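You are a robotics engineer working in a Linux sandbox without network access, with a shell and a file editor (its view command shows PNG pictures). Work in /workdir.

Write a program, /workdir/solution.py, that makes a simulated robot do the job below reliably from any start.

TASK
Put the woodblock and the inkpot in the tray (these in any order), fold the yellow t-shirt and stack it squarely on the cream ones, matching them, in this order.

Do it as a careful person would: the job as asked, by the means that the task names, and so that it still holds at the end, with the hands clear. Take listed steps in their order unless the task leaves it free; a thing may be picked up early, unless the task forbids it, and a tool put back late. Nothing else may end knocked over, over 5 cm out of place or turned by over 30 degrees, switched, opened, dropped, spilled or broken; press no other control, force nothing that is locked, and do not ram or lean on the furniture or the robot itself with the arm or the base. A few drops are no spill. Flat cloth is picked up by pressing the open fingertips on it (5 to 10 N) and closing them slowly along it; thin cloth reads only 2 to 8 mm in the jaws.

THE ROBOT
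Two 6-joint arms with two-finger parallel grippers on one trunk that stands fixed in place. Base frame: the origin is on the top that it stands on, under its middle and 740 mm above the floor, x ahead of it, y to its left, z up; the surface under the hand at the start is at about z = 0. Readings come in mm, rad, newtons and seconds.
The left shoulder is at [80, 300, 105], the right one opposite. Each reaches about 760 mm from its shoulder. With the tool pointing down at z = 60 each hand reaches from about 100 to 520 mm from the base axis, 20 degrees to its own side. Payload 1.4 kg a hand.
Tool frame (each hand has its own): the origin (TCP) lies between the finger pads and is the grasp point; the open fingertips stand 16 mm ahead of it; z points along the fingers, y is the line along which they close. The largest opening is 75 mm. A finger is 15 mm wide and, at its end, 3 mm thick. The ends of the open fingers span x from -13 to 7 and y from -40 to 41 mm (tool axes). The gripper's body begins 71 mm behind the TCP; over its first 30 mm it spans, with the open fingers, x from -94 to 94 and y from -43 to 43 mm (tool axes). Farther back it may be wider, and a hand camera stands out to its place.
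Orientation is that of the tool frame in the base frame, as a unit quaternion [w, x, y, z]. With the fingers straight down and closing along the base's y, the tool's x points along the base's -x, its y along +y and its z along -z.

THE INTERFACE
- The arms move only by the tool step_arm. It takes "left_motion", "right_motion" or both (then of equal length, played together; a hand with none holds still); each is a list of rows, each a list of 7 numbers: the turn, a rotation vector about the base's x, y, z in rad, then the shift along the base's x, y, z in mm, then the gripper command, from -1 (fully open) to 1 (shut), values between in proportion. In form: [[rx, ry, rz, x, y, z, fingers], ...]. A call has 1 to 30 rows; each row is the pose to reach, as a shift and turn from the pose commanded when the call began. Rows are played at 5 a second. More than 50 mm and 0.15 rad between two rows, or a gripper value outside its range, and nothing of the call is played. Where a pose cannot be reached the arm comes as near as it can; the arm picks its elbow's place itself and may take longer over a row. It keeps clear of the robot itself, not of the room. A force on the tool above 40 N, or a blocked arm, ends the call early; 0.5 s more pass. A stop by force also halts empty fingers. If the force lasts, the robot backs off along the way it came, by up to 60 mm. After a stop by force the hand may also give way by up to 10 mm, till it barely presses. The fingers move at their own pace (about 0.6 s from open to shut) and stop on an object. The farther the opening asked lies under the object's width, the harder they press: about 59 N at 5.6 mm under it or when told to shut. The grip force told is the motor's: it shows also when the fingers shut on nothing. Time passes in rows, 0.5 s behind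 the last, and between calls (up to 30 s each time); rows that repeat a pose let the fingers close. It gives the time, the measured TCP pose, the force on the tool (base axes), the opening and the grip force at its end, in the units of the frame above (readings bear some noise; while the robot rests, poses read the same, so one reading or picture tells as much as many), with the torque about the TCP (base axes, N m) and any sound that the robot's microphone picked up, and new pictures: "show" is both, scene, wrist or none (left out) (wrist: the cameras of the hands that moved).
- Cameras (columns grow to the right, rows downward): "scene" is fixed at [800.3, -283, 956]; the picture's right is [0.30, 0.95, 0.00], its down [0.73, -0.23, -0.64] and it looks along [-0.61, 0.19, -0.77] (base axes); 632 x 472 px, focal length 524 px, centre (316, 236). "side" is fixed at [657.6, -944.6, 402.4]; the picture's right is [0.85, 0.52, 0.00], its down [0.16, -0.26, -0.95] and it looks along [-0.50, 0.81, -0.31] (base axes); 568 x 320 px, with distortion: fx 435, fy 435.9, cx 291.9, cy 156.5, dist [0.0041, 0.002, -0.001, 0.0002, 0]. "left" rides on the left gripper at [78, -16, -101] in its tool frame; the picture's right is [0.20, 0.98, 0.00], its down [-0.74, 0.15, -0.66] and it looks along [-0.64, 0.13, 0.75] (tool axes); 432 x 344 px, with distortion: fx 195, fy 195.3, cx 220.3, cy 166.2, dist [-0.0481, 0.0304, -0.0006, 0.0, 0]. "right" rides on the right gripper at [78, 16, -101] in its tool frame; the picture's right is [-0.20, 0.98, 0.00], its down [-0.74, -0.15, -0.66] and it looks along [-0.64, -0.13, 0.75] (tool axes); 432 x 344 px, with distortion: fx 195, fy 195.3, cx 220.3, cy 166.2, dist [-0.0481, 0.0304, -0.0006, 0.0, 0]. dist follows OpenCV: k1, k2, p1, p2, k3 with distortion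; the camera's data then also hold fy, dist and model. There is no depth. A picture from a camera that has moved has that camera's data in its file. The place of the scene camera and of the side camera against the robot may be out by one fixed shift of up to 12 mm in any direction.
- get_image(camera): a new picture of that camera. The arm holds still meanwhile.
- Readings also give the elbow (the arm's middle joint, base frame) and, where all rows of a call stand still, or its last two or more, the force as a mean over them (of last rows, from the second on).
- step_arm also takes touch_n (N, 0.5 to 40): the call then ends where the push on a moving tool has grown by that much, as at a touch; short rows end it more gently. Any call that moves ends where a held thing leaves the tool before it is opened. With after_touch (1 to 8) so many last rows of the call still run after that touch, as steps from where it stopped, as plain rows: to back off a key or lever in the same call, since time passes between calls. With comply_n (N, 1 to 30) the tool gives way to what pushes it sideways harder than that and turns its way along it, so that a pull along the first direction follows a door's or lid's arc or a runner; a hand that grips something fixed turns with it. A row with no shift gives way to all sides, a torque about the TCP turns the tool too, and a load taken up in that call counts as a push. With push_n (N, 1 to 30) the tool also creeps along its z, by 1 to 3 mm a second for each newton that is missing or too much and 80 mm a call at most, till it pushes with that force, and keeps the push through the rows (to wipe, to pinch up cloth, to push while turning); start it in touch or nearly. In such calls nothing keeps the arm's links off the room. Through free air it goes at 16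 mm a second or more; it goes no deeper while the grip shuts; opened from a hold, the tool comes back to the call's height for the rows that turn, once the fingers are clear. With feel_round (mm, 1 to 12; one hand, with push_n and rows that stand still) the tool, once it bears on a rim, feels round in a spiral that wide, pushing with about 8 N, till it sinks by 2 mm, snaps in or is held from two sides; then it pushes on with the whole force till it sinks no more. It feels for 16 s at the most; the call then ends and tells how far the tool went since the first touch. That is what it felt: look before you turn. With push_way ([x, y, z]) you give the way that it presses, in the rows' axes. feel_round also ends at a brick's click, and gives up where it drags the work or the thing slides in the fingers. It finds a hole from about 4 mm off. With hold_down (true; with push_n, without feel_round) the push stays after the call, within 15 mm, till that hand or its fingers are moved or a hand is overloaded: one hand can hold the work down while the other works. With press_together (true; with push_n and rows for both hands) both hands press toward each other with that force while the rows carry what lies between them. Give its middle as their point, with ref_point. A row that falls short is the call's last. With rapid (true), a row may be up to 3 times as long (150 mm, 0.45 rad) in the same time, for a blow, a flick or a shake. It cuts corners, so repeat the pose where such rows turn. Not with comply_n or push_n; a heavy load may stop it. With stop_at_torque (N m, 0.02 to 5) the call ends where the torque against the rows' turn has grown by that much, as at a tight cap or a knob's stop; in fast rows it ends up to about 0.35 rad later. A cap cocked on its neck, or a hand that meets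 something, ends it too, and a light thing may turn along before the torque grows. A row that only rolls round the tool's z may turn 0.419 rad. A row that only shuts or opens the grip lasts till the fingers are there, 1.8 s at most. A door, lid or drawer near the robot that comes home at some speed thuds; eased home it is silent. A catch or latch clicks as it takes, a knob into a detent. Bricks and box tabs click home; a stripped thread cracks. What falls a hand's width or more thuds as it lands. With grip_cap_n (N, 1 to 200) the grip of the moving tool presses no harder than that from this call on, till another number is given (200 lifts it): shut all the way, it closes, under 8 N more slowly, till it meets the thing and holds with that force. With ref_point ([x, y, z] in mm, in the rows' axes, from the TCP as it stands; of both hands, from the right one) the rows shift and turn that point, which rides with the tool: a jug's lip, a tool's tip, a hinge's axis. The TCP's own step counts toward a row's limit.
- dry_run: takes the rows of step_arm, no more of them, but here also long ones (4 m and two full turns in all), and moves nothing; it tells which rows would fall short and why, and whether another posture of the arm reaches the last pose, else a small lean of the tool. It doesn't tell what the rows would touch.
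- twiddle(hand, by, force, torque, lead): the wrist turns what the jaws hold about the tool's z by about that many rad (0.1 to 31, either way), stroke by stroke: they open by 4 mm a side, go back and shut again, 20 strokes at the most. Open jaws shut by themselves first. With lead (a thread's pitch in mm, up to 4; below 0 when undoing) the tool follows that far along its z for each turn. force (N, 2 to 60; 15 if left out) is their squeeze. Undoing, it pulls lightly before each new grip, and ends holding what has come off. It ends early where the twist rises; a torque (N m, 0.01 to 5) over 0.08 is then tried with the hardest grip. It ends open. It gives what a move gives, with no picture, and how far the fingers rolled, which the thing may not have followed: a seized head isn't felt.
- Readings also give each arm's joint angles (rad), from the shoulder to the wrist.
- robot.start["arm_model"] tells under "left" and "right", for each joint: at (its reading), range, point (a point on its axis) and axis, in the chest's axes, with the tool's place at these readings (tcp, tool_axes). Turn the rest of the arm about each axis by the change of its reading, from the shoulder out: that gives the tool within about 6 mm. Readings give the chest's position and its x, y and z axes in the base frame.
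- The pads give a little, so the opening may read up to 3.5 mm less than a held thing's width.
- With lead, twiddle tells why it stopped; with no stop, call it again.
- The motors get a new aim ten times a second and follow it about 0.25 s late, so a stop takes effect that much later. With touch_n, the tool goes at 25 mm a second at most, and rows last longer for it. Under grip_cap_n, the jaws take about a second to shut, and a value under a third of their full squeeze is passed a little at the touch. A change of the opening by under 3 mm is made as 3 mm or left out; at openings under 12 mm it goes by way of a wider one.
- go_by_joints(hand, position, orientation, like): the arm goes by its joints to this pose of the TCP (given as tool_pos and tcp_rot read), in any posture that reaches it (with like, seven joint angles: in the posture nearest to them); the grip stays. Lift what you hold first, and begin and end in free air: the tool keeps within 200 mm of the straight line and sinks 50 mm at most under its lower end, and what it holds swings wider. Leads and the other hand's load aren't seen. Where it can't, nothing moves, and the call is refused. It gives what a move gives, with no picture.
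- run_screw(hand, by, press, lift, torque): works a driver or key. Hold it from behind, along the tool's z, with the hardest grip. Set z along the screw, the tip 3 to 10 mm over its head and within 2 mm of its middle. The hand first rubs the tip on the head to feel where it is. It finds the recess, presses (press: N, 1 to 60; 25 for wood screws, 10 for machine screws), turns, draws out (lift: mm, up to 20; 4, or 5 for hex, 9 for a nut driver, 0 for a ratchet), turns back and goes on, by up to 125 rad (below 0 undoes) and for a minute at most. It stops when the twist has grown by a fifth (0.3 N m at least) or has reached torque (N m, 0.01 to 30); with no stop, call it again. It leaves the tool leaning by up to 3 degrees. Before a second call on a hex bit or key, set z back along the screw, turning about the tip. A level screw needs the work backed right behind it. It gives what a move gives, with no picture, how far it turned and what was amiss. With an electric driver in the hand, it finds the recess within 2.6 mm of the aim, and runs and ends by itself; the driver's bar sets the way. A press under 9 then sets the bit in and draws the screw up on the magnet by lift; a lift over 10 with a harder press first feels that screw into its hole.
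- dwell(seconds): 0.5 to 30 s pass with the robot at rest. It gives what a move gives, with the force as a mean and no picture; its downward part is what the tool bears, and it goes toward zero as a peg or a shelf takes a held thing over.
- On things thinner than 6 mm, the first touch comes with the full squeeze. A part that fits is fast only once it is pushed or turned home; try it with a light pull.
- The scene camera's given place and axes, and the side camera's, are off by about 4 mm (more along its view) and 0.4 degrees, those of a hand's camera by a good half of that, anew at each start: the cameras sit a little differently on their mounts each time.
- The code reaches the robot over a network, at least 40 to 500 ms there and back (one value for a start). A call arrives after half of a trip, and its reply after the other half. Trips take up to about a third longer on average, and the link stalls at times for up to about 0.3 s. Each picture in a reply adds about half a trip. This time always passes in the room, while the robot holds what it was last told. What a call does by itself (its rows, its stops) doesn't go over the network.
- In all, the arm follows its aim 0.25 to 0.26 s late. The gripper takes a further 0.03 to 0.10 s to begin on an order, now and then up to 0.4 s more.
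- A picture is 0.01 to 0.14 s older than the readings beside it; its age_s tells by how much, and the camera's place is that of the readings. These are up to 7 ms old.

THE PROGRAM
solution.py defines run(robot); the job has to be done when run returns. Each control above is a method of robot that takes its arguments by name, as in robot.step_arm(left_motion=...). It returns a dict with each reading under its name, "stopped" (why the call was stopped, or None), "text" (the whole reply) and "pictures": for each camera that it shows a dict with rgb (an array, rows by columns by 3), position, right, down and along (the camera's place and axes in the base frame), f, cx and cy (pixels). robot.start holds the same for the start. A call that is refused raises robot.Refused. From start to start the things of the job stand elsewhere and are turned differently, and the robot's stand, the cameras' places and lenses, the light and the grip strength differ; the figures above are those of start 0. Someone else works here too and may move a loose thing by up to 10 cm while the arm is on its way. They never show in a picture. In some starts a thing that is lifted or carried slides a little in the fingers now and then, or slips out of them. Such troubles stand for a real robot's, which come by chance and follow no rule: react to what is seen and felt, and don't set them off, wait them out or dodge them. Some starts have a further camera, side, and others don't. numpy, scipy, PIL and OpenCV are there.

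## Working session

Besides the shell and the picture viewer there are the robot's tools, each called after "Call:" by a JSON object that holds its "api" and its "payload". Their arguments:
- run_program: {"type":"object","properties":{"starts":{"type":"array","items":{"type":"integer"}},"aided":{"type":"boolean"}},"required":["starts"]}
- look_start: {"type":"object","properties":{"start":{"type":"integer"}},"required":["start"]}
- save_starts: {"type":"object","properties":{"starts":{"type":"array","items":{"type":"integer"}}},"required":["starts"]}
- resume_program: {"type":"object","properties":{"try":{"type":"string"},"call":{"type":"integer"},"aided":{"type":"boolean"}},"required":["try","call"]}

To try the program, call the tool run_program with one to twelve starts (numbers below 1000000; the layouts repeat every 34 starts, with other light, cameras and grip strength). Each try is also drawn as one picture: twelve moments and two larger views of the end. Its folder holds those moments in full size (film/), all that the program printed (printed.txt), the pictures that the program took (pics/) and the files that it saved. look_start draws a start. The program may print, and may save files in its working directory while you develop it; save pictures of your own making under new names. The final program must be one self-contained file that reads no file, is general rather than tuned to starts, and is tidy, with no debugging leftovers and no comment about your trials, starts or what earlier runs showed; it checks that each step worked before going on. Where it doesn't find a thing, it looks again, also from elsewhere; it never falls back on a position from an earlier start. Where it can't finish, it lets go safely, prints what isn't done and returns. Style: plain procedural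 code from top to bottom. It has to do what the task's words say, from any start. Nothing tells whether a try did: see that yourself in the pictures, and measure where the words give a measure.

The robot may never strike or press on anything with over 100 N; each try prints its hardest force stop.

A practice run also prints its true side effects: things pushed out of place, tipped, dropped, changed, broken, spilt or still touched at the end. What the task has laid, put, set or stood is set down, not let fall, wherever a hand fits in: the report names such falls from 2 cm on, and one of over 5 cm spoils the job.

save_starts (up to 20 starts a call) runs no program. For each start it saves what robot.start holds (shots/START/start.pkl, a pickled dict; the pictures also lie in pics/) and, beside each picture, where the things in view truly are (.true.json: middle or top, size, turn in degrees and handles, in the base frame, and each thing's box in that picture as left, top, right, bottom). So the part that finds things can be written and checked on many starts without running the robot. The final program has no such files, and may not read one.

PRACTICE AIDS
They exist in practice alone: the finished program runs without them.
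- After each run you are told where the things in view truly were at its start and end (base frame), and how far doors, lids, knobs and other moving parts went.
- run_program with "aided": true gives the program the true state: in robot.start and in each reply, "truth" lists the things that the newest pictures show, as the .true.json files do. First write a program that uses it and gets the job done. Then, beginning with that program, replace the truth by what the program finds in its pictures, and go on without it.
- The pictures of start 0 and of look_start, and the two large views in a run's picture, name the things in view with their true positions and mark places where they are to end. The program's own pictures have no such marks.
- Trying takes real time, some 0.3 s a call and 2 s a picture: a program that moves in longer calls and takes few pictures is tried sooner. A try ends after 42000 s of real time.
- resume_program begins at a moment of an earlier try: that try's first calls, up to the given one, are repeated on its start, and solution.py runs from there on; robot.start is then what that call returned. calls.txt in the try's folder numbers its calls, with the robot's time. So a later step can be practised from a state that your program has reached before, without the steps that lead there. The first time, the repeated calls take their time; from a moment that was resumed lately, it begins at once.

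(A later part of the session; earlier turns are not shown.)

View /workdir/pics/m.png

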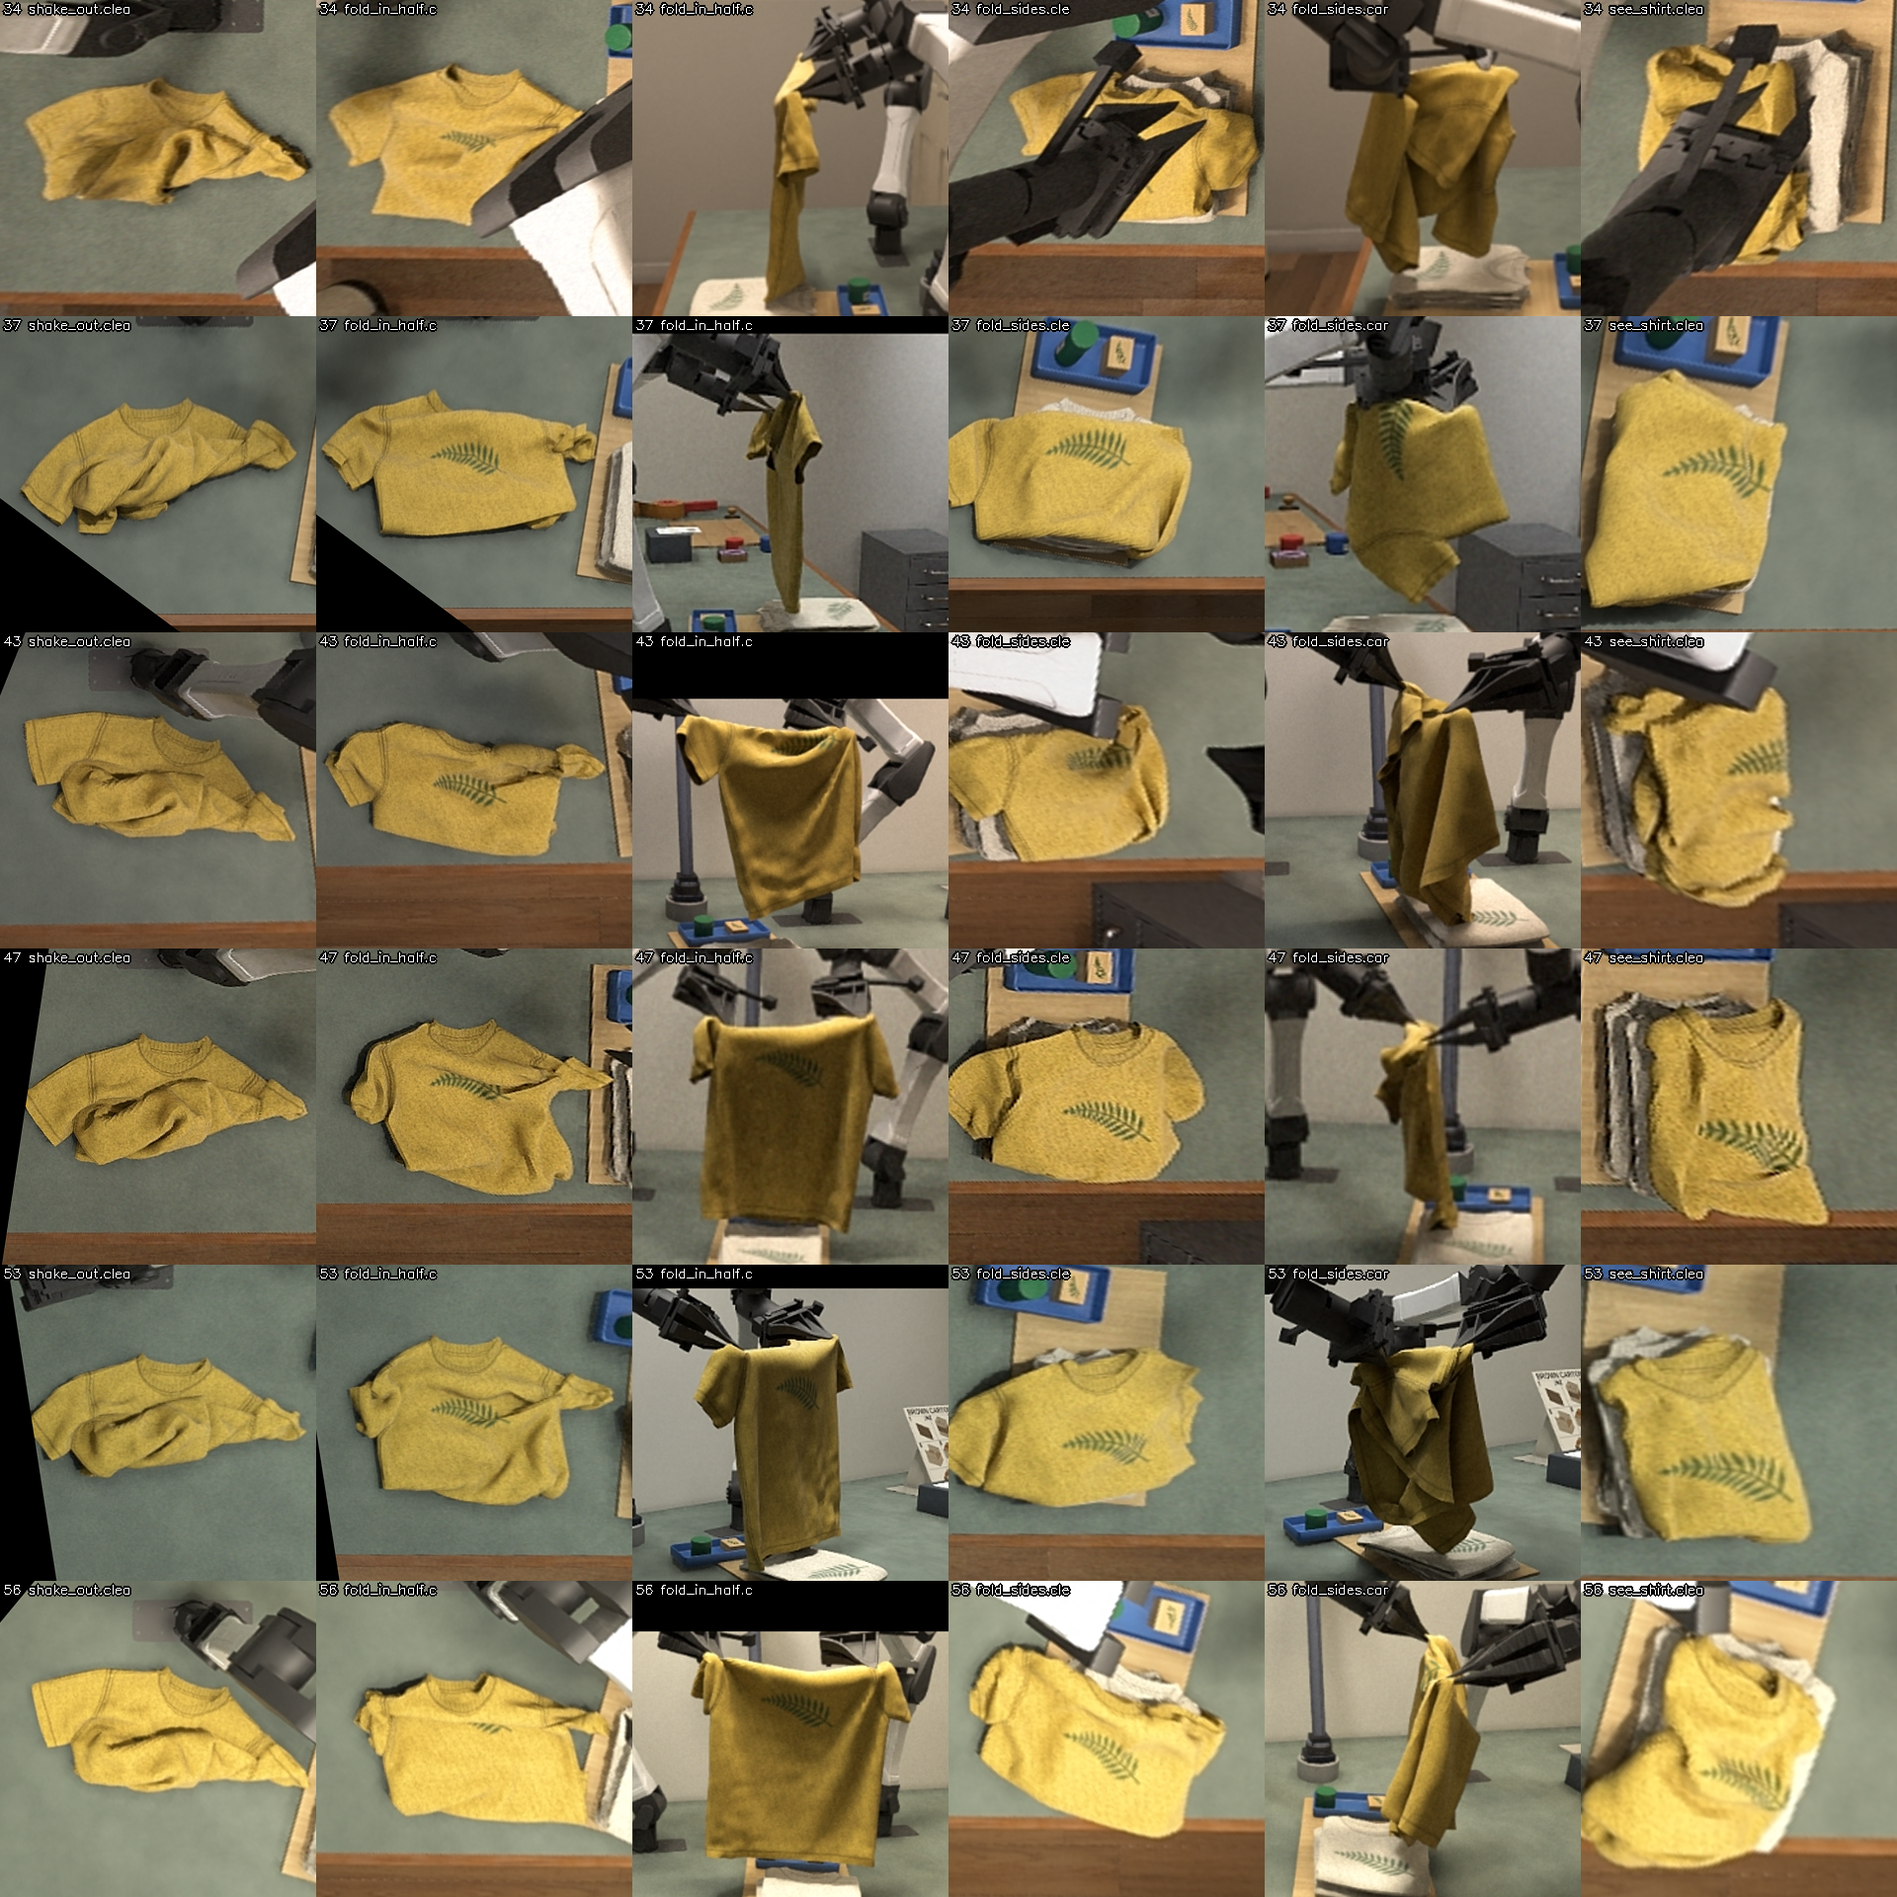

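```bash
cd /workdir; ls; wc -l src/*.py dev/*.py
```

```text
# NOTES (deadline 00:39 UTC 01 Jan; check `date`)
## Simulator cost
- run_program: 12 starts run in PARALLEL, ~50 real s per sim s (30 alone); cloth at rest ~6. push_n pinches are very slow (4-13 sim s). Reply is ~1000 tokens/start + prints -> print little, log to log.pkl.
- A row out of reach ends the call with stopped=None (text has 'out of reach'); own IK in dev/kin.py matches readings.
- "arm would meet the robot's body" when right TCP is within ~150 mm of its base (60,-300).
## Layouts (34, shots/N has start.pkl + truth; truths.txt)
- heap has the same shape in all layouts (shift + yaw 142..177 of centre->neck). Heap frame u->neck: sleeve C corner (78,-98), other C corner (118,-27), sleeve D corner (-94,79); truth own C (72,-84), D (-72,61).
- table front edge x=480..580, right edge y=-770..-420; board right edge y=-162..+255 (mostly ~-110), pile y=-27..376, collar of the pile toward the robot. Arm plate x<100,y -400..-200.
- left arm pinch reach r<=640 from (60,300) (tilt<=35-40, camera low), tool-down reach 468.
## Shirt: two-layer tube, body ~325 wide x ~440, sleeves droop, span ~500, fern on front. Target 189x229.
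- run 004: right drags C to the left arm, left pinches C, right pinches D, lift+stretch (span 450-490), drag toward robot -> nearly flat, FRONT UP, collar (100 mm) flopped under, sleeve C often twisted. Hanging, front faces +x.
## Files: dev/kin.py (ik/fk), dev/lib1.py (motion lib), dev/util.py (proj, topview, log, pics), dev/mont.py, dev/fake.py
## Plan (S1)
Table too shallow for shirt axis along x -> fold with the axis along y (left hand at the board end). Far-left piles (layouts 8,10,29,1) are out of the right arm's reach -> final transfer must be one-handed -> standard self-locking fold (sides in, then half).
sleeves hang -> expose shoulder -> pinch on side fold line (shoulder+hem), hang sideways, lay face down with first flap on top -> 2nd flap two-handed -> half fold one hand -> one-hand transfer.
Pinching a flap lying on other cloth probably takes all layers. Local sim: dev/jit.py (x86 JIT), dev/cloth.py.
## Context 2: use 23:42 UTC 31 Dec as the hard deadline.
P8 (primary): A drag C, B sleeve hang+lay, mid-pinch half fold (2 hands, lay away from robot, chest up), pinch on side fold line (collar end + fold end), Z-lay on the pile.
dev
pics
runs
shots
solution.py
src
start0
truths.txt
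   269 src/a_arms.py
   237 src/b_eyes.py
   106 src/c_hands.py
    97 src/d_things.py
   164 src/e_shirt.py
    36 src/f_run.py
   158 dev/b_eyes006.py
   218 dev/cloth.py
    20 dev/ctx.py
    43 dev/fake.py
   183 dev/jit.py
    26 dev/kin.py
    84 dev/lab.py
    60 dev/lib0.py
   105 dev/lib1.py
    17 dev/mont.py
    21 dev/p1.py
    52 dev/p2.py
   157 dev/p_probe006.py
   632 dev/probe006.py
    33 dev/replay.py
    15 dev/sheet.py
   135 dev/sim.py
    43 dev/spy.py
    11 dev/t1.py
    12 dev/t2.py
    12 dev/t3.py
    22 dev/t4.py
    18 dev/t5.py
    30 dev/t6.py
    35 dev/t7.py
    37 dev/util.py
    15 dev/var.py
  3103 total
```

```bash
cd /workdir; cat src/e_shirt.py src/f_run.py
```

```text
# ---------------------------------------------------------------- the shirt

SHOULDER, FOLD_LINE = 135.0, 88.0
HEM, LENGTH = 37.0, 222.0
HOOK, SHIFT, SPEED = 0.0, 40.0, 220
END, FAR, TOUCH = 62, 112, 52


def see_shirt(frame, length, width, z):
    """A map of the shirt, which is expected within this rectangle."""
    shirt = shirt_map(clear_view(frame, length, width, z), z)
    if not (shirt > 0).any():
        raise Trouble("the shirt is nowhere to be seen")
    return shirt


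def drag_out(pile):
    """Drags the heap by its sleeve toward the left arm, which draws the shoulders out. Returns where the sleeve ends."""
    heap = GRID[shirt_map(now["overview"], 20) > 0]
    middle = heap.mean(0) if len(heap) > 1000 else (260, pile[1] - 560)
    cuff = end_of(see_shirt((*middle, 0), 300, 340, 3), 108, 32)
    yaw = min(40, radial("right", cuff) + 105)
    leans = hover({"right": cuff}, {"right": [(yaw, 0)]}, 0, {"right": 34})
    closer = end_of(shirt_map(look("right"), 3), 108, 32, cuff)
    cuff = cuff if closer is None else closer
    pinch({"right": cuff}, 0, leans)
    goal = np.array([320, min(placed(pile, -63, -140)[1], max(cuff[1] + 310, -60))])
    first = cuff + 60 * unit(95 if cuff[0] > 230 or cuff[1] > -300 else 50)
    second = (335, max(first[1] + 30, goal[1] - 130))
    leans = best_grips({"right": grip_options("right", (*goal, 8), [(yaw, 0)])})[2]
    carry({"right": [(*cuff, 134), (*first, 134), (*second, 134), (*(goal - [0, 45]), 125), (*goal, 8)],
           "left": [here("left"), here("left"), (290, max(goal[1] + 280, 220), 170, 0)]}, 250, leans=leans)
    let_go(["right"])
    return goal


def shoulder_point(shirt, collar, across):
    """A point just inside the shirt's upper edge, so far from its middle, and the heading from the edge inward."""
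    inward = collar[2] - np.sign(across) * 25
    point = placed(collar, np.interp(abs(across), EDGE_ACROSS, EDGE_BELOW), across) + 8 * unit(inward)
    return inside_edge(shirt, point, inward, 8), inward


def shake_out(pile, sleeve):
    """Hangs the shirt by one sleeve and the other shoulder, and lays it down with its shoulders free."""
    shirt = see_shirt((sleeve[0] - 20, sleeve[1] - 220, 0), 260, 500, 4)
    misfit, collar = find_collar(shirt, np.array([*(sleeve - [95, 190]), -15]), np.array([60, 60, 35]))
    now.setdefault("notes", []).append(("collar1", misfit, collar))
    if misfit > 5:
        raise Trouble("the collar is not to be seen")
    cuff = end_of(shirt, 90, 34)
    shoulder, inward = shoulder_point(shirt, collar, -SHOULDER)
    points = {"left": cuff, "right": shoulder}
    yaws = {"left": yaws_for("left", cuff, radial("left", cuff) + 90, 45), "right": yaws_for("right", shoulder, inward, 20)}
    leans = hover(points, yaws, 0, {"left": 45, "right": 32})
    closer = end_of(shirt_map(look("left"), 6), 90, 34, cuff)
    points = {"left": cuff if closer is None else closer,
              "right": inside_edge(shirt_map(look("right"), 4), shoulder, inward, 8)}
    pinch(points, 0, leans)
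    span = np.linalg.norm(tip_of("left")[:2] - tip_of("right")[:2]) + 10
    frame = np.array([0, min(placed(pile, -110, -195)[1], SHOULDER) - SHOULDER, 0])
    paths = {"right": [(360, 440), (400, 300), (410, 240), (265 - HOOK, 14 + HOOK), (265, 10)],
             "left": [(360, 380), (410, 250), (430, 200), (300 - HOOK, 34 + HOOK), (315, 12)]}
    across = {"right": frame[1] - SHOULDER, "left": frame[1] - SHOULDER + np.sqrt(span ** 2 - 60 ** 2)}
    ways = {hand: [(x, across[hand], z) for x, z in paths[hand]] for hand in HANDS}
    carry({hand: [(*tip_of(hand)[:2], 80), ways[hand][0]] for hand in HANDS}, 300, wait=2, show="scene")
    carry({hand: ways[hand][1:] for hand in HANDS}, SPEED, leans=leans)
    let_go(HANDS)
    return frame + [215, 0, 0]


def side_places(length, side):
    """Where the hands pinch the halved shirt, from its collar: on the line of the first side fold."""
    return {"left": (length - 27, side * FOLD_LINE), "right": (66, side * FOLD_LINE)}


def plan_halving(pile):
    """Where the halved shirt's collar is to lie and how high, and on which side it is then easiest to pinch."""
    options = []
    for side in (-1, 1):
        for shift, z, cost in ((SHIFT, PILE_TOP, 0), (SHIFT - 20, PILE_TOP, 0.4)):
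            frame = np.array([*placed(pile, -LENGTH / 2, -side * shift), pile[2]])
            for hand, place in side_places(LENGTH, side).items():
                point = placed(frame, *place)
                easiest = grip_options(hand, (*point, z), yaws_for(hand, point, frame[2] + 90, 15))[0]
                cost += easiest[0] + (max(easiest[2] - 15, 0) / 15) ** 2
            options.append((cost, side, z, *frame))
    cost, side, z, *frame = min(options)
    if cost < 3:
        return np.array(frame), z, side
    return np.array([250, min(pile[1] - 340, 0), 0]), 0.0, -1


def fold_in_half(place, target, z):
    """Hangs the shirt by its shoulders and lays it down at target, its lower half under its chest."""
    shirt = see_shirt(place + [70, 0, 0], 220, 460, 4)
    misfit, collar = find_collar(shirt, place, np.array([45, 35, 22]))
    now.setdefault("notes", []).append(("collar2", misfit, collar, place))
    if misfit > 6:
        raise Trouble("the collar is not to be seen")
    spots = {hand: shoulder_point(shirt, collar, across) for hand, across in zip(HANDS, (SHOULDER, -SHOULDER))}
    yaws = {}
    for hand, (point, inward) in spots.items():
        end = (*placed(target, *in_frame(collar, point)), z)
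        yaws[hand] = [(yaw, cost + grip_options(hand, end, [(yaw + target[2] - collar[2], 0)])[0][0])
                      for yaw, cost in yaws_for(hand, point, inward, 25)]
    leans = hover({hand: spots[hand][0] for hand in HANDS}, yaws, 0, dict.fromkeys(HANDS, 32))
    pinch({hand: inside_edge(shirt_map(look(hand), 4), *spots[hand], 8) for hand in HANDS}, 0, leans)
    line = tip_of("left") - tip_of("right")
    half = np.linalg.norm(line[:2]) / 2 + 4
    yaws = {hand: here(hand)[3] + target[2] + 90 - heading_of(line) for hand in HANDS}
    places = {"left": (0, half), "right": (0, -half)}
    hang = together(target, places, yaws, [(HEM + 5, 0, z + 400)])
    rise = {hand: [(*tip_of(hand)[:2], 90), (370, tip_of(hand)[1], 400), (370, hang[hand][0][1], z + 420)]
            for hand in HANDS}
    carry({hand: rise[hand] + hang[hand] for hand in HANDS}, 300, wait=2, show="scene")
    carry(together(target, places, yaws, [(HEM + 20, 0, z + 362), (LENGTH + 40, 0, z + 172)]), SPEED, wait=1, show="scene")
    back = together(target, places, yaws, [(LENGTH + 30, 0, z + 166), (66, 0, z + 28)])
    leans = best_grips({hand: grip_options(hand, back[hand][-1][:3], [(yaws[hand], 0)]) for hand in HANDS})[2]
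    carry(back, SPEED, leans=leans)
    carry(together(target, places, yaws, [(48, 0, z + 8)]), 100, leans=leans, show="wrist")
    line = (*(tip_of("left") + tip_of("right"))[:2] / 2, heading_of(tip_of("left") - tip_of("right")) - 90)
    let_go(HANDS)
    return np.array([*placed(line, -48, 0), line[2]])


def fold_sides(place, z, side, pile):
    """Hangs the halved shirt by the line of one side fold and lays it on the pile, both sides under its middle."""
    shirt = see_shirt((*placed(place, LENGTH / 2, 0), place[2]), 280, 360, z + 10)
    misfit, collar = find_collar(shirt, place, np.array([25, 20, 10]))
    now.setdefault("notes", []).append(("collar3", misfit, collar, place))
    collar = place + (collar - place) * [0.7, 0.5, 0.25] * (misfit < 3.5)
    lengths = [300 - edge_along(shirt, placed(collar, 300, side * across), collar[2] + 180, 160) for across in (0, 60, 90)]
    length = np.nanmedian(lengths + [LENGTH])
    now.setdefault("notes", []).append(("lengths", lengths))
    places = side_places(length, side)
    for hand in HANDS:
        point = {hand: placed(collar, *places[hand])}
        pinch(point, z, hover(point, {hand: yaws_for(hand, point[hand], collar[2] + 90, 15)}, z, {hand: 45}))
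    yaws = {hand: here(hand)[3] + pile[2] - collar[2] for hand in HANDS}
    places = {hand: (along - length / 2 + np.sign(along - length / 2) * 2, 0) for hand, (along, _) in places.items()}
    path = [(0, side * across, PILE_TOP + height)
            for across, height in ((TOUCH + 23, 340), (TOUCH, 300), (-FAR, 162), (5 - FAR, 156), (END - 8, 28), (END, 12))]
    ways = together(pile, places, yaws, path)
    rise = together(collar, {hand: in_frame(collar, tip_of(hand)) for hand in HANDS}, yaws,
                    [(0, -20 * side, z + 100), (0, -50 * side, z + 300)])
    carry({hand: rise[hand] + ways[hand][:1] for hand in HANDS}, 250, wait=3, show="scene")
    carry({hand: ways[hand][1:3] for hand in HANDS}, SPEED, wait=1, show="scene")
    carry({hand: ways[hand][3:5] for hand in HANDS}, SPEED)
    carry({hand: ways[hand][5:] for hand in HANDS}, 100, show="wrist")
    let_go(HANDS, 35)


def fold_shirt(pile):
    sleeve = drag_out(pile)
    place = shake_out(pile, sleeve)
    target, z, side = plan_halving(pile)
    now.setdefault("notes", []).append(("plan", target, z, side))
    place = fold_in_half(place, target, z)
    fold_sides(place, z, side, pile)
    now["pile"] = pile
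    see_shirt(pile, 330, 300, PILE_TOP + 20)


# ---------------------------------------------------------------- the job

def survey(y):
    """Looks over the board, which is expected at y. Returns the frames of the tray and the pile."""
    now["overview"] = clear_view((330, y + 60, 0), 380, 420, 30)
    tray = find("tray", now["overview"])
    tray = locate("tray", (200, y, 0), 200, 300) if tray is None else tray
    pile = find("pile", now["overview"], placed(tray, 190, 0), 150)
    return tray, locate("pile", (*placed(tray, 190, 0), 0), 300, 300) if pile is None else pile


def run(robot):
    now.update(robot.start, robot=robot, scene=robot.start["pictures"]["scene"], opening=dict.fromkeys(HANDS, 75.0))
    now["table"] = {name: table_hues(robot.start["pictures"][name]) for name in ("scene", *HANDS)}
    now["scene shift"] = np.zeros(3)
    left_to_do = ["put the inkpot in the tray", "put the woodblock in the tray", "fold and stack the shirt"]
    try:
        glimpse = find("tray", look("scene"))
        tray, pile = survey(60 if glimpse is None else glimpse[1])
        for name in SLOT:
            tray = stow(name, tray, pile)
            left_to_do.pop(0)
        play({"left": [(tip_of("left") + [0, 0, 10], tool_axes("left"), 60)]}, grip_cap_n=200)
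        # The hand has seen the tray from close by, which shows how far the scene camera is out.
        seen, pile = survey(tray[1])
        shift = tray[:2] - seen[:2]
        now.setdefault("notes", []).append(("shift", shift, tray, pile))
        if np.linalg.norm(shift) < 40:
            now["scene shift"] = np.append(shift, 0)
            pile[:2] += shift
        fold_shirt(pile)
        left_to_do.pop(0)
    except (Trouble, robot.Refused) as trouble:
        print(f"Stopped: {trouble}. Not done: {'; '.join(left_to_do)}.")
```

```bash
cd /workdir; cat src/a_arms.py src/c_hands.py
```

```text
import cv2
import numpy as np
from scipy.spatial.transform import Rotation

# Lengths are in mm and angles in degrees, in the base frame.
HANDS = ("left", "right")
OTHER = {"left": "right", "right": "left"}
BASE = {"left": np.array([60.0, 300.0, 0.0]), "right": np.array([60.0, -300.0, 0.0])}
DOWN = np.diag([-1.0, 1.0, -1.0])
TIP = 16.0
UPPER_ARM, FOREARM, WRIST, KNEE = 264.0, 252.3, 74.1, 0.24
WRIST_TO_TIP = np.array([44.0, 0.0, 166.3 + TIP])
LIMITS = np.array([[-2.58, 2.58], [-1.536, 2.059], [0.035, 3.054],
                   [-1.536, 1.536], [-1.536, 1.536], [-2.059, 2.059]])
# Balls that cover a hand (tool axes, from the fingertips) and their radii; the arm's balls follow.
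HAND_BALLS = np.array([[-3, 0, -18], [-24, 0, -56], [-20, -30, -98], [-20, 30, -98], [-68, -30, -98], [-68, 30, -98],
                       [-44, 0, -145], [-44, 0, -185], [80, 0, -120], [25, 0, -137]], float)
RADII = np.array([18, 34, 30, 30, 30, 30, 36, 42, 22, 16, 42, 44, 36, 36, 44, 50, 36, 36, 46], float)
LEANS, SWAYS = np.arange(-45.0, 106.0, 5.0), np.arange(-75.0, 76.0, 5.0)

now = {}


class Trouble(Exception):
    """A step has failed in a way that trying again has not mended."""


# ---------------------------------------------------------------- geometry

def wrap(angle):
    return (angle + 180.0) % 360.0 - 180.0


def unit(heading):
    return np.array([np.cos(np.radians(heading)), np.sin(np.radians(heading))])


def heading_of(vector):
    return np.degrees(np.arctan2(vector[1], vector[0]))


def placed(frame, along, across):
    """The point so far along a frame's axis and so far to its left; a frame is (x, y, heading)."""
    return np.asarray(frame[:2]) + along * unit(frame[2]) + across * unit(frame[2] + 90)


def in_frame(frame, points):
    return (np.asarray(points)[..., :2] - frame[:2]) @ np.array([unit(frame[2]), unit(frame[2] + 90)]).T


def radial(hand, point):
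    return heading_of(np.asarray(point[:2]) - BASE[hand][:2])


def attitude(yaw, lean, sway):
    """Tool axes. The fingers close along yaw + 90, lean toward yaw and sway toward yaw + 90."""
    lean, sway = np.broadcast_arrays(np.radians(lean), np.radians(sway))
    tilt = Rotation.from_rotvec(np.stack([sway, -lean, 0 * lean], -1).reshape(-1, 3)).as_matrix()
    turn = Rotation.from_rotvec([0, 0, np.radians(yaw)]).as_matrix()
    return (turn @ tilt @ DOWN).reshape(lean.shape + (3, 3))


# ---------------------------------------------------------------- the arms

def tool_axes(hand):
    return Rotation.from_quat(np.roll(now[hand + "_tcp_rot"], -1)).as_matrix()


def tip_of(hand):
    return np.array(now[hand + "_tool_pos"]) + TIP * tool_axes(hand)[:, 2]


def attitude_of(hand):
    """Yaw, lean and sway of a hand as it stands."""
    axes = tool_axes(hand)
    pivot = np.cross([0, 0, -1], axes[:, 2])
    tilt = pivot * np.arccos(np.clip(-axes[2, 2], -1, 1)) / max(np.linalg.norm(pivot), 1e-9)
    yaw = heading_of(-Rotation.from_rotvec(-tilt).apply(axes[:, 0]))
    yaw = radial(hand, tip_of(hand)) + wrap(yaw - radial(hand, tip_of(hand)))
    return yaw, -np.degrees(tilt[:2] @ unit(yaw + 90)), np.degrees(tilt[:2] @ unit(yaw))


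def arm_shape(hand, tip, axes):
    """For fingertips at tip with any number of attitudes: the strain of each, and the arm's balls."""
    wrist = tip - axes @ WRIST_TO_TIP - BASE[hand]
    swing = np.arctan2(wrist[..., 1], wrist[..., 0])
    c, s = np.cos(swing)[..., None], np.sin(swing)[..., None]
    ahead, aside = c * axes[..., 0, :] + s * axes[..., 1, :], c * axes[..., 1, :] - s * axes[..., 0, :]
    pitch = np.arctan2(ahead[..., 2], axes[..., 2, 2])
    pitch = pitch + 2 * np.pi * (pitch < -1)
    r = np.hypot(wrist[..., 0], wrist[..., 1]) - 20 - WRIST * np.sin(pitch)
    z = wrist[..., 2] - 105 - WRIST * np.cos(pitch)
    span = np.hypot(r, z)
    bend = np.arccos(np.clip((span ** 2 - UPPER_ARM ** 2 - FOREARM ** 2) / (2 * UPPER_ARM * FOREARM), -1, 1))
    lift = np.arctan2(r, z) - np.arctan2(FOREARM * np.sin(bend), UPPER_ARM + FOREARM * np.cos(bend))
    joints = np.stack([swing, lift, bend + KNEE, pitch - lift - bend - KNEE, np.arcsin(np.clip(-aside[..., 2], -1, 1)),
                       np.arctan2(aside[..., 0], aside[..., 1])], -1)
    margin = np.minimum(joints - LIMITS[:, 0], LIMITS[:, 1] - joints).min(-1)
    elbow = UPPER_ARM * np.stack([np.sin(lift), np.cos(lift)], -1)
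    knee = elbow - 55 * np.stack([np.cos(lift + bend + KNEE), -np.sin(lift + bend + KNEE)], -1)
    end = np.stack([r, z], -1)
    motor = end + np.stack([WRIST * np.sin(pitch) - 64 * np.cos(pitch), WRIST * np.cos(pitch) + 64 * np.sin(pitch)], -1)
    links = np.stack([motor, end, (2 * end + knee) / 3, (end + 2 * knee) / 3, knee, elbow, elbow * 0.68, elbow * 0.36,
                      elbow * 0], -2) + [20, 105]
    links = np.stack([c * links[..., 0], s * links[..., 0], links[..., 1]], -1) + BASE[hand]
    balls = np.concatenate([tip + np.einsum("...ij,kj->...ki", axes, HAND_BALLS), links], -2)
    own = gap(balls[..., :10, :], RADII[:10], balls[..., -3:, :], RADII[-3:])
    pole = (np.hypot(balls[..., 0], balls[..., 1]) - RADII).min(-1) - 45
    floor = (balls[..., 2:, 2] - RADII[2:]).min(-1) - 45
    strain = (barrier(margin, 0.16, 0.03) + barrier(UPPER_ARM + FOREARM - span, 32, 6) + barrier(own, 45, 20)
              + barrier(pole, 20, 0) + barrier(floor, 15, -25) + barrier(np.hypot(wrist[..., 0], wrist[..., 1]), 100, 30))
    return strain, balls


def barrier(value, easy, hard):
    """A cost that is 0 from easy on, 1 at hard, and grows steeply beyond."""
    excess = np.maximum((easy - value) / (easy - hard), 0)
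    return excess ** 2 + 10 * np.maximum(excess - 1, 0)


def gap(balls, radii, others, other_radii):
    square = ((balls ** 2).sum(-1)[..., None] + (others ** 2).sum(-1)[..., None, :]
              - 2 * balls @ np.swapaxes(others, -1, -2))
    return (np.sqrt(np.maximum(square, 0)) - radii[:, None] - other_radii).min((-1, -2))


def crowding(balls, others):
    return barrier(gap(balls, RADII, others, RADII), 45, 12)


def balls_of(hand):
    return arm_shape(hand, tip_of(hand), tool_axes(hand))[1]


def grip_options(hand, point, yaws):
    """Level attitudes at a point for these (yaw, cost), the easiest first: (cost, yaw, lean, balls)."""
    leans = np.arange(-30.0, 46.0, 5.0)
    options = []
    for yaw, cost in yaws:
        costs = cost + (leans / 50) ** 2 + ((yaw - radial(hand, point)) / 150) ** 2
        for rise in (35, 0):
            strain, balls = arm_shape(hand, np.add(point, [0, 0, rise]), attitude(yaw, leans, 0))
            costs = costs + strain
        options += zip(costs, [yaw] * len(leans), leans, balls)
    return sorted(options, key=lambda option: option[0])[:80]


def yaws_for(hand, point, closing, slack):
    """The yaws that close the fingers along this heading, or within slack of it, each with its cost."""
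    return [(radial(hand, point) + wrap(closing - 90 + half_turn + off - radial(hand, point)), (off / 25) ** 2)
            for half_turn in (0, 180) for off in np.arange(-slack, slack + 1, 5)]


def best_grips(options):
    """Of each hand's options, those that are easiest together: their cost, the yaws and the leans."""
    lists = list(options.values())
    total = np.array([option[0] for option in lists[0]])
    if len(lists) == 2:
        first, second = (np.array([option[3] for option in each]) for each in lists)
        total = total[:, None] + [option[0] for option in lists[1]] + crowding(first[:, None], second)
    picks = {hand: options[hand][k] for hand, k in zip(options, np.unravel_index(total.argmin(), total.shape))}
    return total.min(), {hand: picks[hand][1] for hand in picks}, {hand: picks[hand][2] for hand in picks}


def easiest_leans(costs, first):
    """The smooth sequence of (lean, sway) from first on that has the least sum of the rows' costs."""
    total = costs[0] + ((LEANS[:, None] - first[0]) ** 2 + (SWAYS - first[1]) ** 2) / 150
    total[(abs(LEANS[:, None] - first[0]) > 18) | (abs(SWAYS - first[1]) > 18)] += 1e4
    steps = np.arange(-3, 4)
    effort = (steps[:, None] ** 2 + steps ** 2).ravel() / 12
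    choices = []
    for cost in costs[1:]:
        near = np.lib.stride_tricks.sliding_window_view(np.pad(total, 3, constant_values=1e9), (7, 7))
        near = near.reshape(total.shape + (49,)) + effort
        choices.append(near.argmin(-1))
        total = near.min(-1) + cost
    cells = [np.unravel_index(total.argmin(), total.shape)]
    for choice in reversed(choices):
        i, j = cells[-1]
        cells.append((i + choice[i, j] // 7 - 3, j + choice[i, j] % 7 - 3))
    return cells[::-1]


def sample_ways(ways, speed):
    """Rows (x, y, z, yaw, opening) through the waypoints, equally many for each hand."""
    rows = {hand: [np.array([*tip_of(hand), attitude_of(hand)[0], now["opening"][hand]])] for hand in ways}
    for k in range(max(len(way) for way in ways.values())):
        goals = {}
        for hand, way in ways.items():
            goals[hand] = rows[hand][-1].copy()
            given = way[min(k, len(way) - 1)]
            goals[hand][:len(given)] = given
        count = max(max(np.linalg.norm(goals[hand][:3] - rows[hand][-1][:3]) / (speed / 5),
                        abs(goals[hand][3] - rows[hand][-1][3]) / 15, 1) for hand in ways)
        for hand in ways:
            rows[hand] += list(np.linspace(rows[hand][-1], goals[hand], int(np.ceil(count - 0.2)) + 1)[1:])
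    return {hand: np.array(rows[hand][1:]) for hand in ways}


def plan(ways, speed, leans):
    """Rows (tip, axes, opening) for each hand, leant so as to reach and to keep clear of the other arm."""
    rows = sample_ways(ways, speed)
    spare = max([np.ceil(max(abs(attitude_of(hand)[1] - lean), abs(attitude_of(hand)[2])) / 15) - len(rows[hand])
                 for hand, lean in leans.items()] + [0])
    axes, costs, balls, chosen = {}, {}, {}, {}
    for hand in ways:
        rows[hand] = np.vstack([rows[hand][:1]] * int(spare) + [rows[hand]])
        wish = ((LEANS[:, None] - leans.get(hand, 0)) ** 2 + SWAYS ** 2) / 90 ** 2
        axes[hand] = np.array([attitude(row[3], LEANS[:, None], SWAYS) for row in rows[hand]])
        strains, balls[hand] = zip(*[arm_shape(hand, row[:3], each) for row, each in zip(rows[hand], axes[hand])])
        costs[hand] = np.array(strains) + wish
        if len(ways) == 2 and not any(now["opening"].values()):
            # Fingers that tilt along the line between the hands twist the cloth that they carry.
            line = unit(heading_of(rows["left"][-1] - rows["right"][-1]))
            costs[hand] += (axes[hand][..., :2, 2] @ line / 0.7) ** 2
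        if hand in leans:
            costs[hand][-1] += 1e3 * (wish > 1e-6)
    count = len(rows[hand])
    taken = {hand: [balls_of(hand)] * count for hand in HANDS if hand not in ways}
    for hand in list(ways) * len(ways):
        crowd = [crowding(mine, others) for mine, others in zip(balls[hand], taken.get(OTHER[hand], []))]
        total = costs[hand] + (np.array(crowd) if crowd else 0)
        chosen[hand] = easiest_leans(total, attitude_of(hand)[1:])
        taken[hand] = [each[cell] for each, cell in zip(balls[hand], chosen[hand])]
        now.setdefault("strain", {})[hand] = [round(float(each[cell]), 1) for each, cell in zip(total, chosen[hand])]
    return {hand: [(row[:3], each[cell], row[4]) for row, each, cell in zip(rows[hand], axes[hand], chosen[hand])]
            for hand in ways}


def play(rows, **options):
    """Runs rows (tip, axes, opening) as shifts from where the hands stand; tells whether they ran through."""
    count = len(next(iter(rows.values())))
    for first in range(0, count, 30):
        call = dict(options)
        if first + 30 < count:
            call.pop("show", None)
        for hand in rows:
            here, facing = np.array(now[hand + "_tool_pos"]), tool_axes(hand)
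            motion = [[*Rotation.from_matrix(axes @ facing.T).as_rotvec(), *(tip - TIP * axes[:, 2] - here),
                       1 - opening / 37.5] for tip, axes, opening in rows[hand][first:first + 30]]
            call[hand + "_motion"] = np.array(motion).tolist()
            now["opening"][hand] = rows[hand][first:first + 30][-1][2]
        if "push_n" not in call and "touch_n" not in call:
            call["rapid"] = True
        now.update({"pictures": {}} | now["robot"].step_arm(**call))
        if now["stopped"] or "out of reach" in now["text"]:
            return False
    return True


def soften(rows):
    """The rows, with more put in wherever a turn between two of them would be too long for the arm."""
    last = {hand: (tip_of(hand), tool_axes(hand)) for hand in rows}
    result = {hand: [] for hand in rows}
    for step in zip(*rows.values()):
        turns = {hand: Rotation.from_matrix(row[1] @ last[hand][1].T).as_rotvec() for hand, row in zip(rows, step)}
        parts = 1 + int(max(np.linalg.norm(turn) for turn in turns.values()) / 0.44)
        for hand, (tip, axes, opening) in zip(rows, step):
            for share in np.arange(1, parts + 1) / parts:
                result[hand].append((last[hand][0] + share * (tip - last[hand][0]),
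                                     Rotation.from_rotvec(share * turns[hand]).as_matrix() @ last[hand][1], opening))
            last[hand] = (tip, axes)
    return result


def move(ways, speed=350, leans=None, wait=0, **options):
    """Takes the fingertips through waypoints (x, y, z[, yaw[, opening]]); a hand in leans ends level with that lean."""
    rows = soften(plan(ways, speed, leans or {}))
    return play({hand: rows[hand] + rows[hand][-1:] * wait for hand in rows}, **options)


# ---------------------------------------------------------------- moves of the hands

TRAVEL, HOVER = 140.0, 36.0
PINCH_FORCE = 8


def here(hand):
    return np.array([*tip_of(hand), attitude_of(hand)[0]])


def holds(hand):
    return now["opening"][hand] == 0 and now[hand + "_grip_width"] > 1


def swing(hand, goal, yaw, opening):
    """Waypoints up to the height of travel and round the arm's base to goal."""
    start = here(hand)
    start[2] = max(start[2], TRAVEL)
    polar = [(np.linalg.norm(point[:2] - BASE[hand][:2]), radial(hand, point), point[2], roll - radial(hand, point))
             for point, roll in ((start, start[3]), (np.asarray(goal), yaw))]
    return [start] + [(*(BASE[hand][:2] + r * unit(heading)), z, heading + roll, opening)
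                      for r, heading, z, roll in np.linspace(*polar, 4)[1:]]


def hidden(balls, points):
    """Which of the points an arm hides from the scene camera."""
    rays = points - now["scene"]["position"]
    rays /= np.linalg.norm(rays, axis=1, keepdims=True)
    centres = balls - now["scene"]["position"]
    return ((centres ** 2).sum(1) - (rays @ centres.T) ** 2 < (RADII + 15) ** 2).any(1)


def parking(hand, points):
    """Waypoints to the nearest place where an arm hides least of these points."""
    options = []
    for heading in range(-105, 61, 15) if hand == "right" else range(-30, 61, 15):
        for reach in (220, 380) if heading <= 30 else (220,):
            tip = np.array([*(BASE[hand][:2] + reach * unit(heading)), 170])
            strain, balls = arm_shape(hand, tip, attitude(heading, 10, 0))
            cost = hidden(balls, points).mean() + np.linalg.norm(tip - tip_of(hand)) / 8000
            options.append((cost + strain / 10 + (abs(tip[1]) < 140), heading, *tip))
    _, heading, *tip = min(options)
    return swing(hand, tip, heading, now["opening"][hand])


def clear_view(frame, length, width, z):
    """The scene camera's picture of a rectangle, taken with the arms out of the way; of two if one will not do."""
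    points = at_height([placed(frame, a * length, b * width) for a in np.linspace(-0.5, 0.5, 9)
                        for b in np.linspace(-0.5, 0.5, 9)], z)
    views = []
    while len(views) < 2 and len(points) > 4:
        move({hand: parking(hand, points) for hand in HANDS}, 600, show="scene")
        views.append(look("scene"))
        points = points[hidden(balls_of("left"), points) | hidden(balls_of("right"), points)]
    first, last = views[0], views[-1]
    return first | {key: np.where(first["free"], first[key], last[key]) for key in ("warm", "golden", "bright", "free")}


def let_go(hands, opening=40):
    """Opens the fingers where they are and draws them up."""
    play({hand: [(tip_of(hand) + [0, 0, rise], tool_axes(hand), opening) for rise in (0, 0, 12, 40)]
          for hand in hands}, show="wrist")


def giving_way(ways):
    """The ways, and for a hand that holds cloth one that stays in place, so that it may tilt out of the way."""
    return {hand: [tip_of(hand)] for hand in HANDS if holds(hand)} | ways


def hover(points, yaws, z, openings):
    """Brings open hands just over their points, each with the easiest of its yaws; returns their leans."""
    _, yaws, leans = best_grips({hand: grip_options(hand, (*points[hand], z), yaws[hand]) for hand in points})
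    ways = {hand: swing(hand, (*point, 110 + z / 2), yaws[hand], openings[hand]) + [(*point, z + HOVER)]
            for hand, point in points.items()}
    move(giving_way(ways), 500, leans, wait=1, show="wrist")
    return leans


def pinch(points, z, leans):
    """Presses the open fingertips on the cloth and shuts them; a hand that comes up empty tries again, harder."""
    openings = dict(now["opening"])
    for force in (PINCH_FORCE, 10, 10):
        move(giving_way({hand: [(*point, z + 7)] for hand, point in points.items()}), 100, leans, show="wrist")
        play({hand: [(tip_of(hand), tool_axes(hand), share * openings[hand]) for share in (1, 1, 1, 0.6, 0.25, 0)]
              for hand in points}, push_n=force, push_way=[0, 0, -1], show="wrist")
        points = {hand: point for hand, point in points.items() if not holds(hand)}
        if not points:
            return
        let_go(points, max(openings[hand] for hand in points) + 8)
        openings = dict(now["opening"])
    raise Trouble("the fingers do not get hold of the shirt")


def carry(ways, speed, **options):
    """Moves hands that hold the shirt, and makes sure that they still do."""
    move(ways, speed, **options)
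    if not all(holds(hand) or now["opening"][hand] > 0 for hand in ways):
        raise Trouble("the shirt has slipped out of the fingers")


def together(frame, places, yaws, path):
    """Waypoints for hands at their places in a frame, as that is taken through (along, across, height)."""
    return {hand: [(*placed(frame, along + a, across + b), z, yaws[hand]) for a, b, z in path]
            for hand, (along, across) in places.items()}
```

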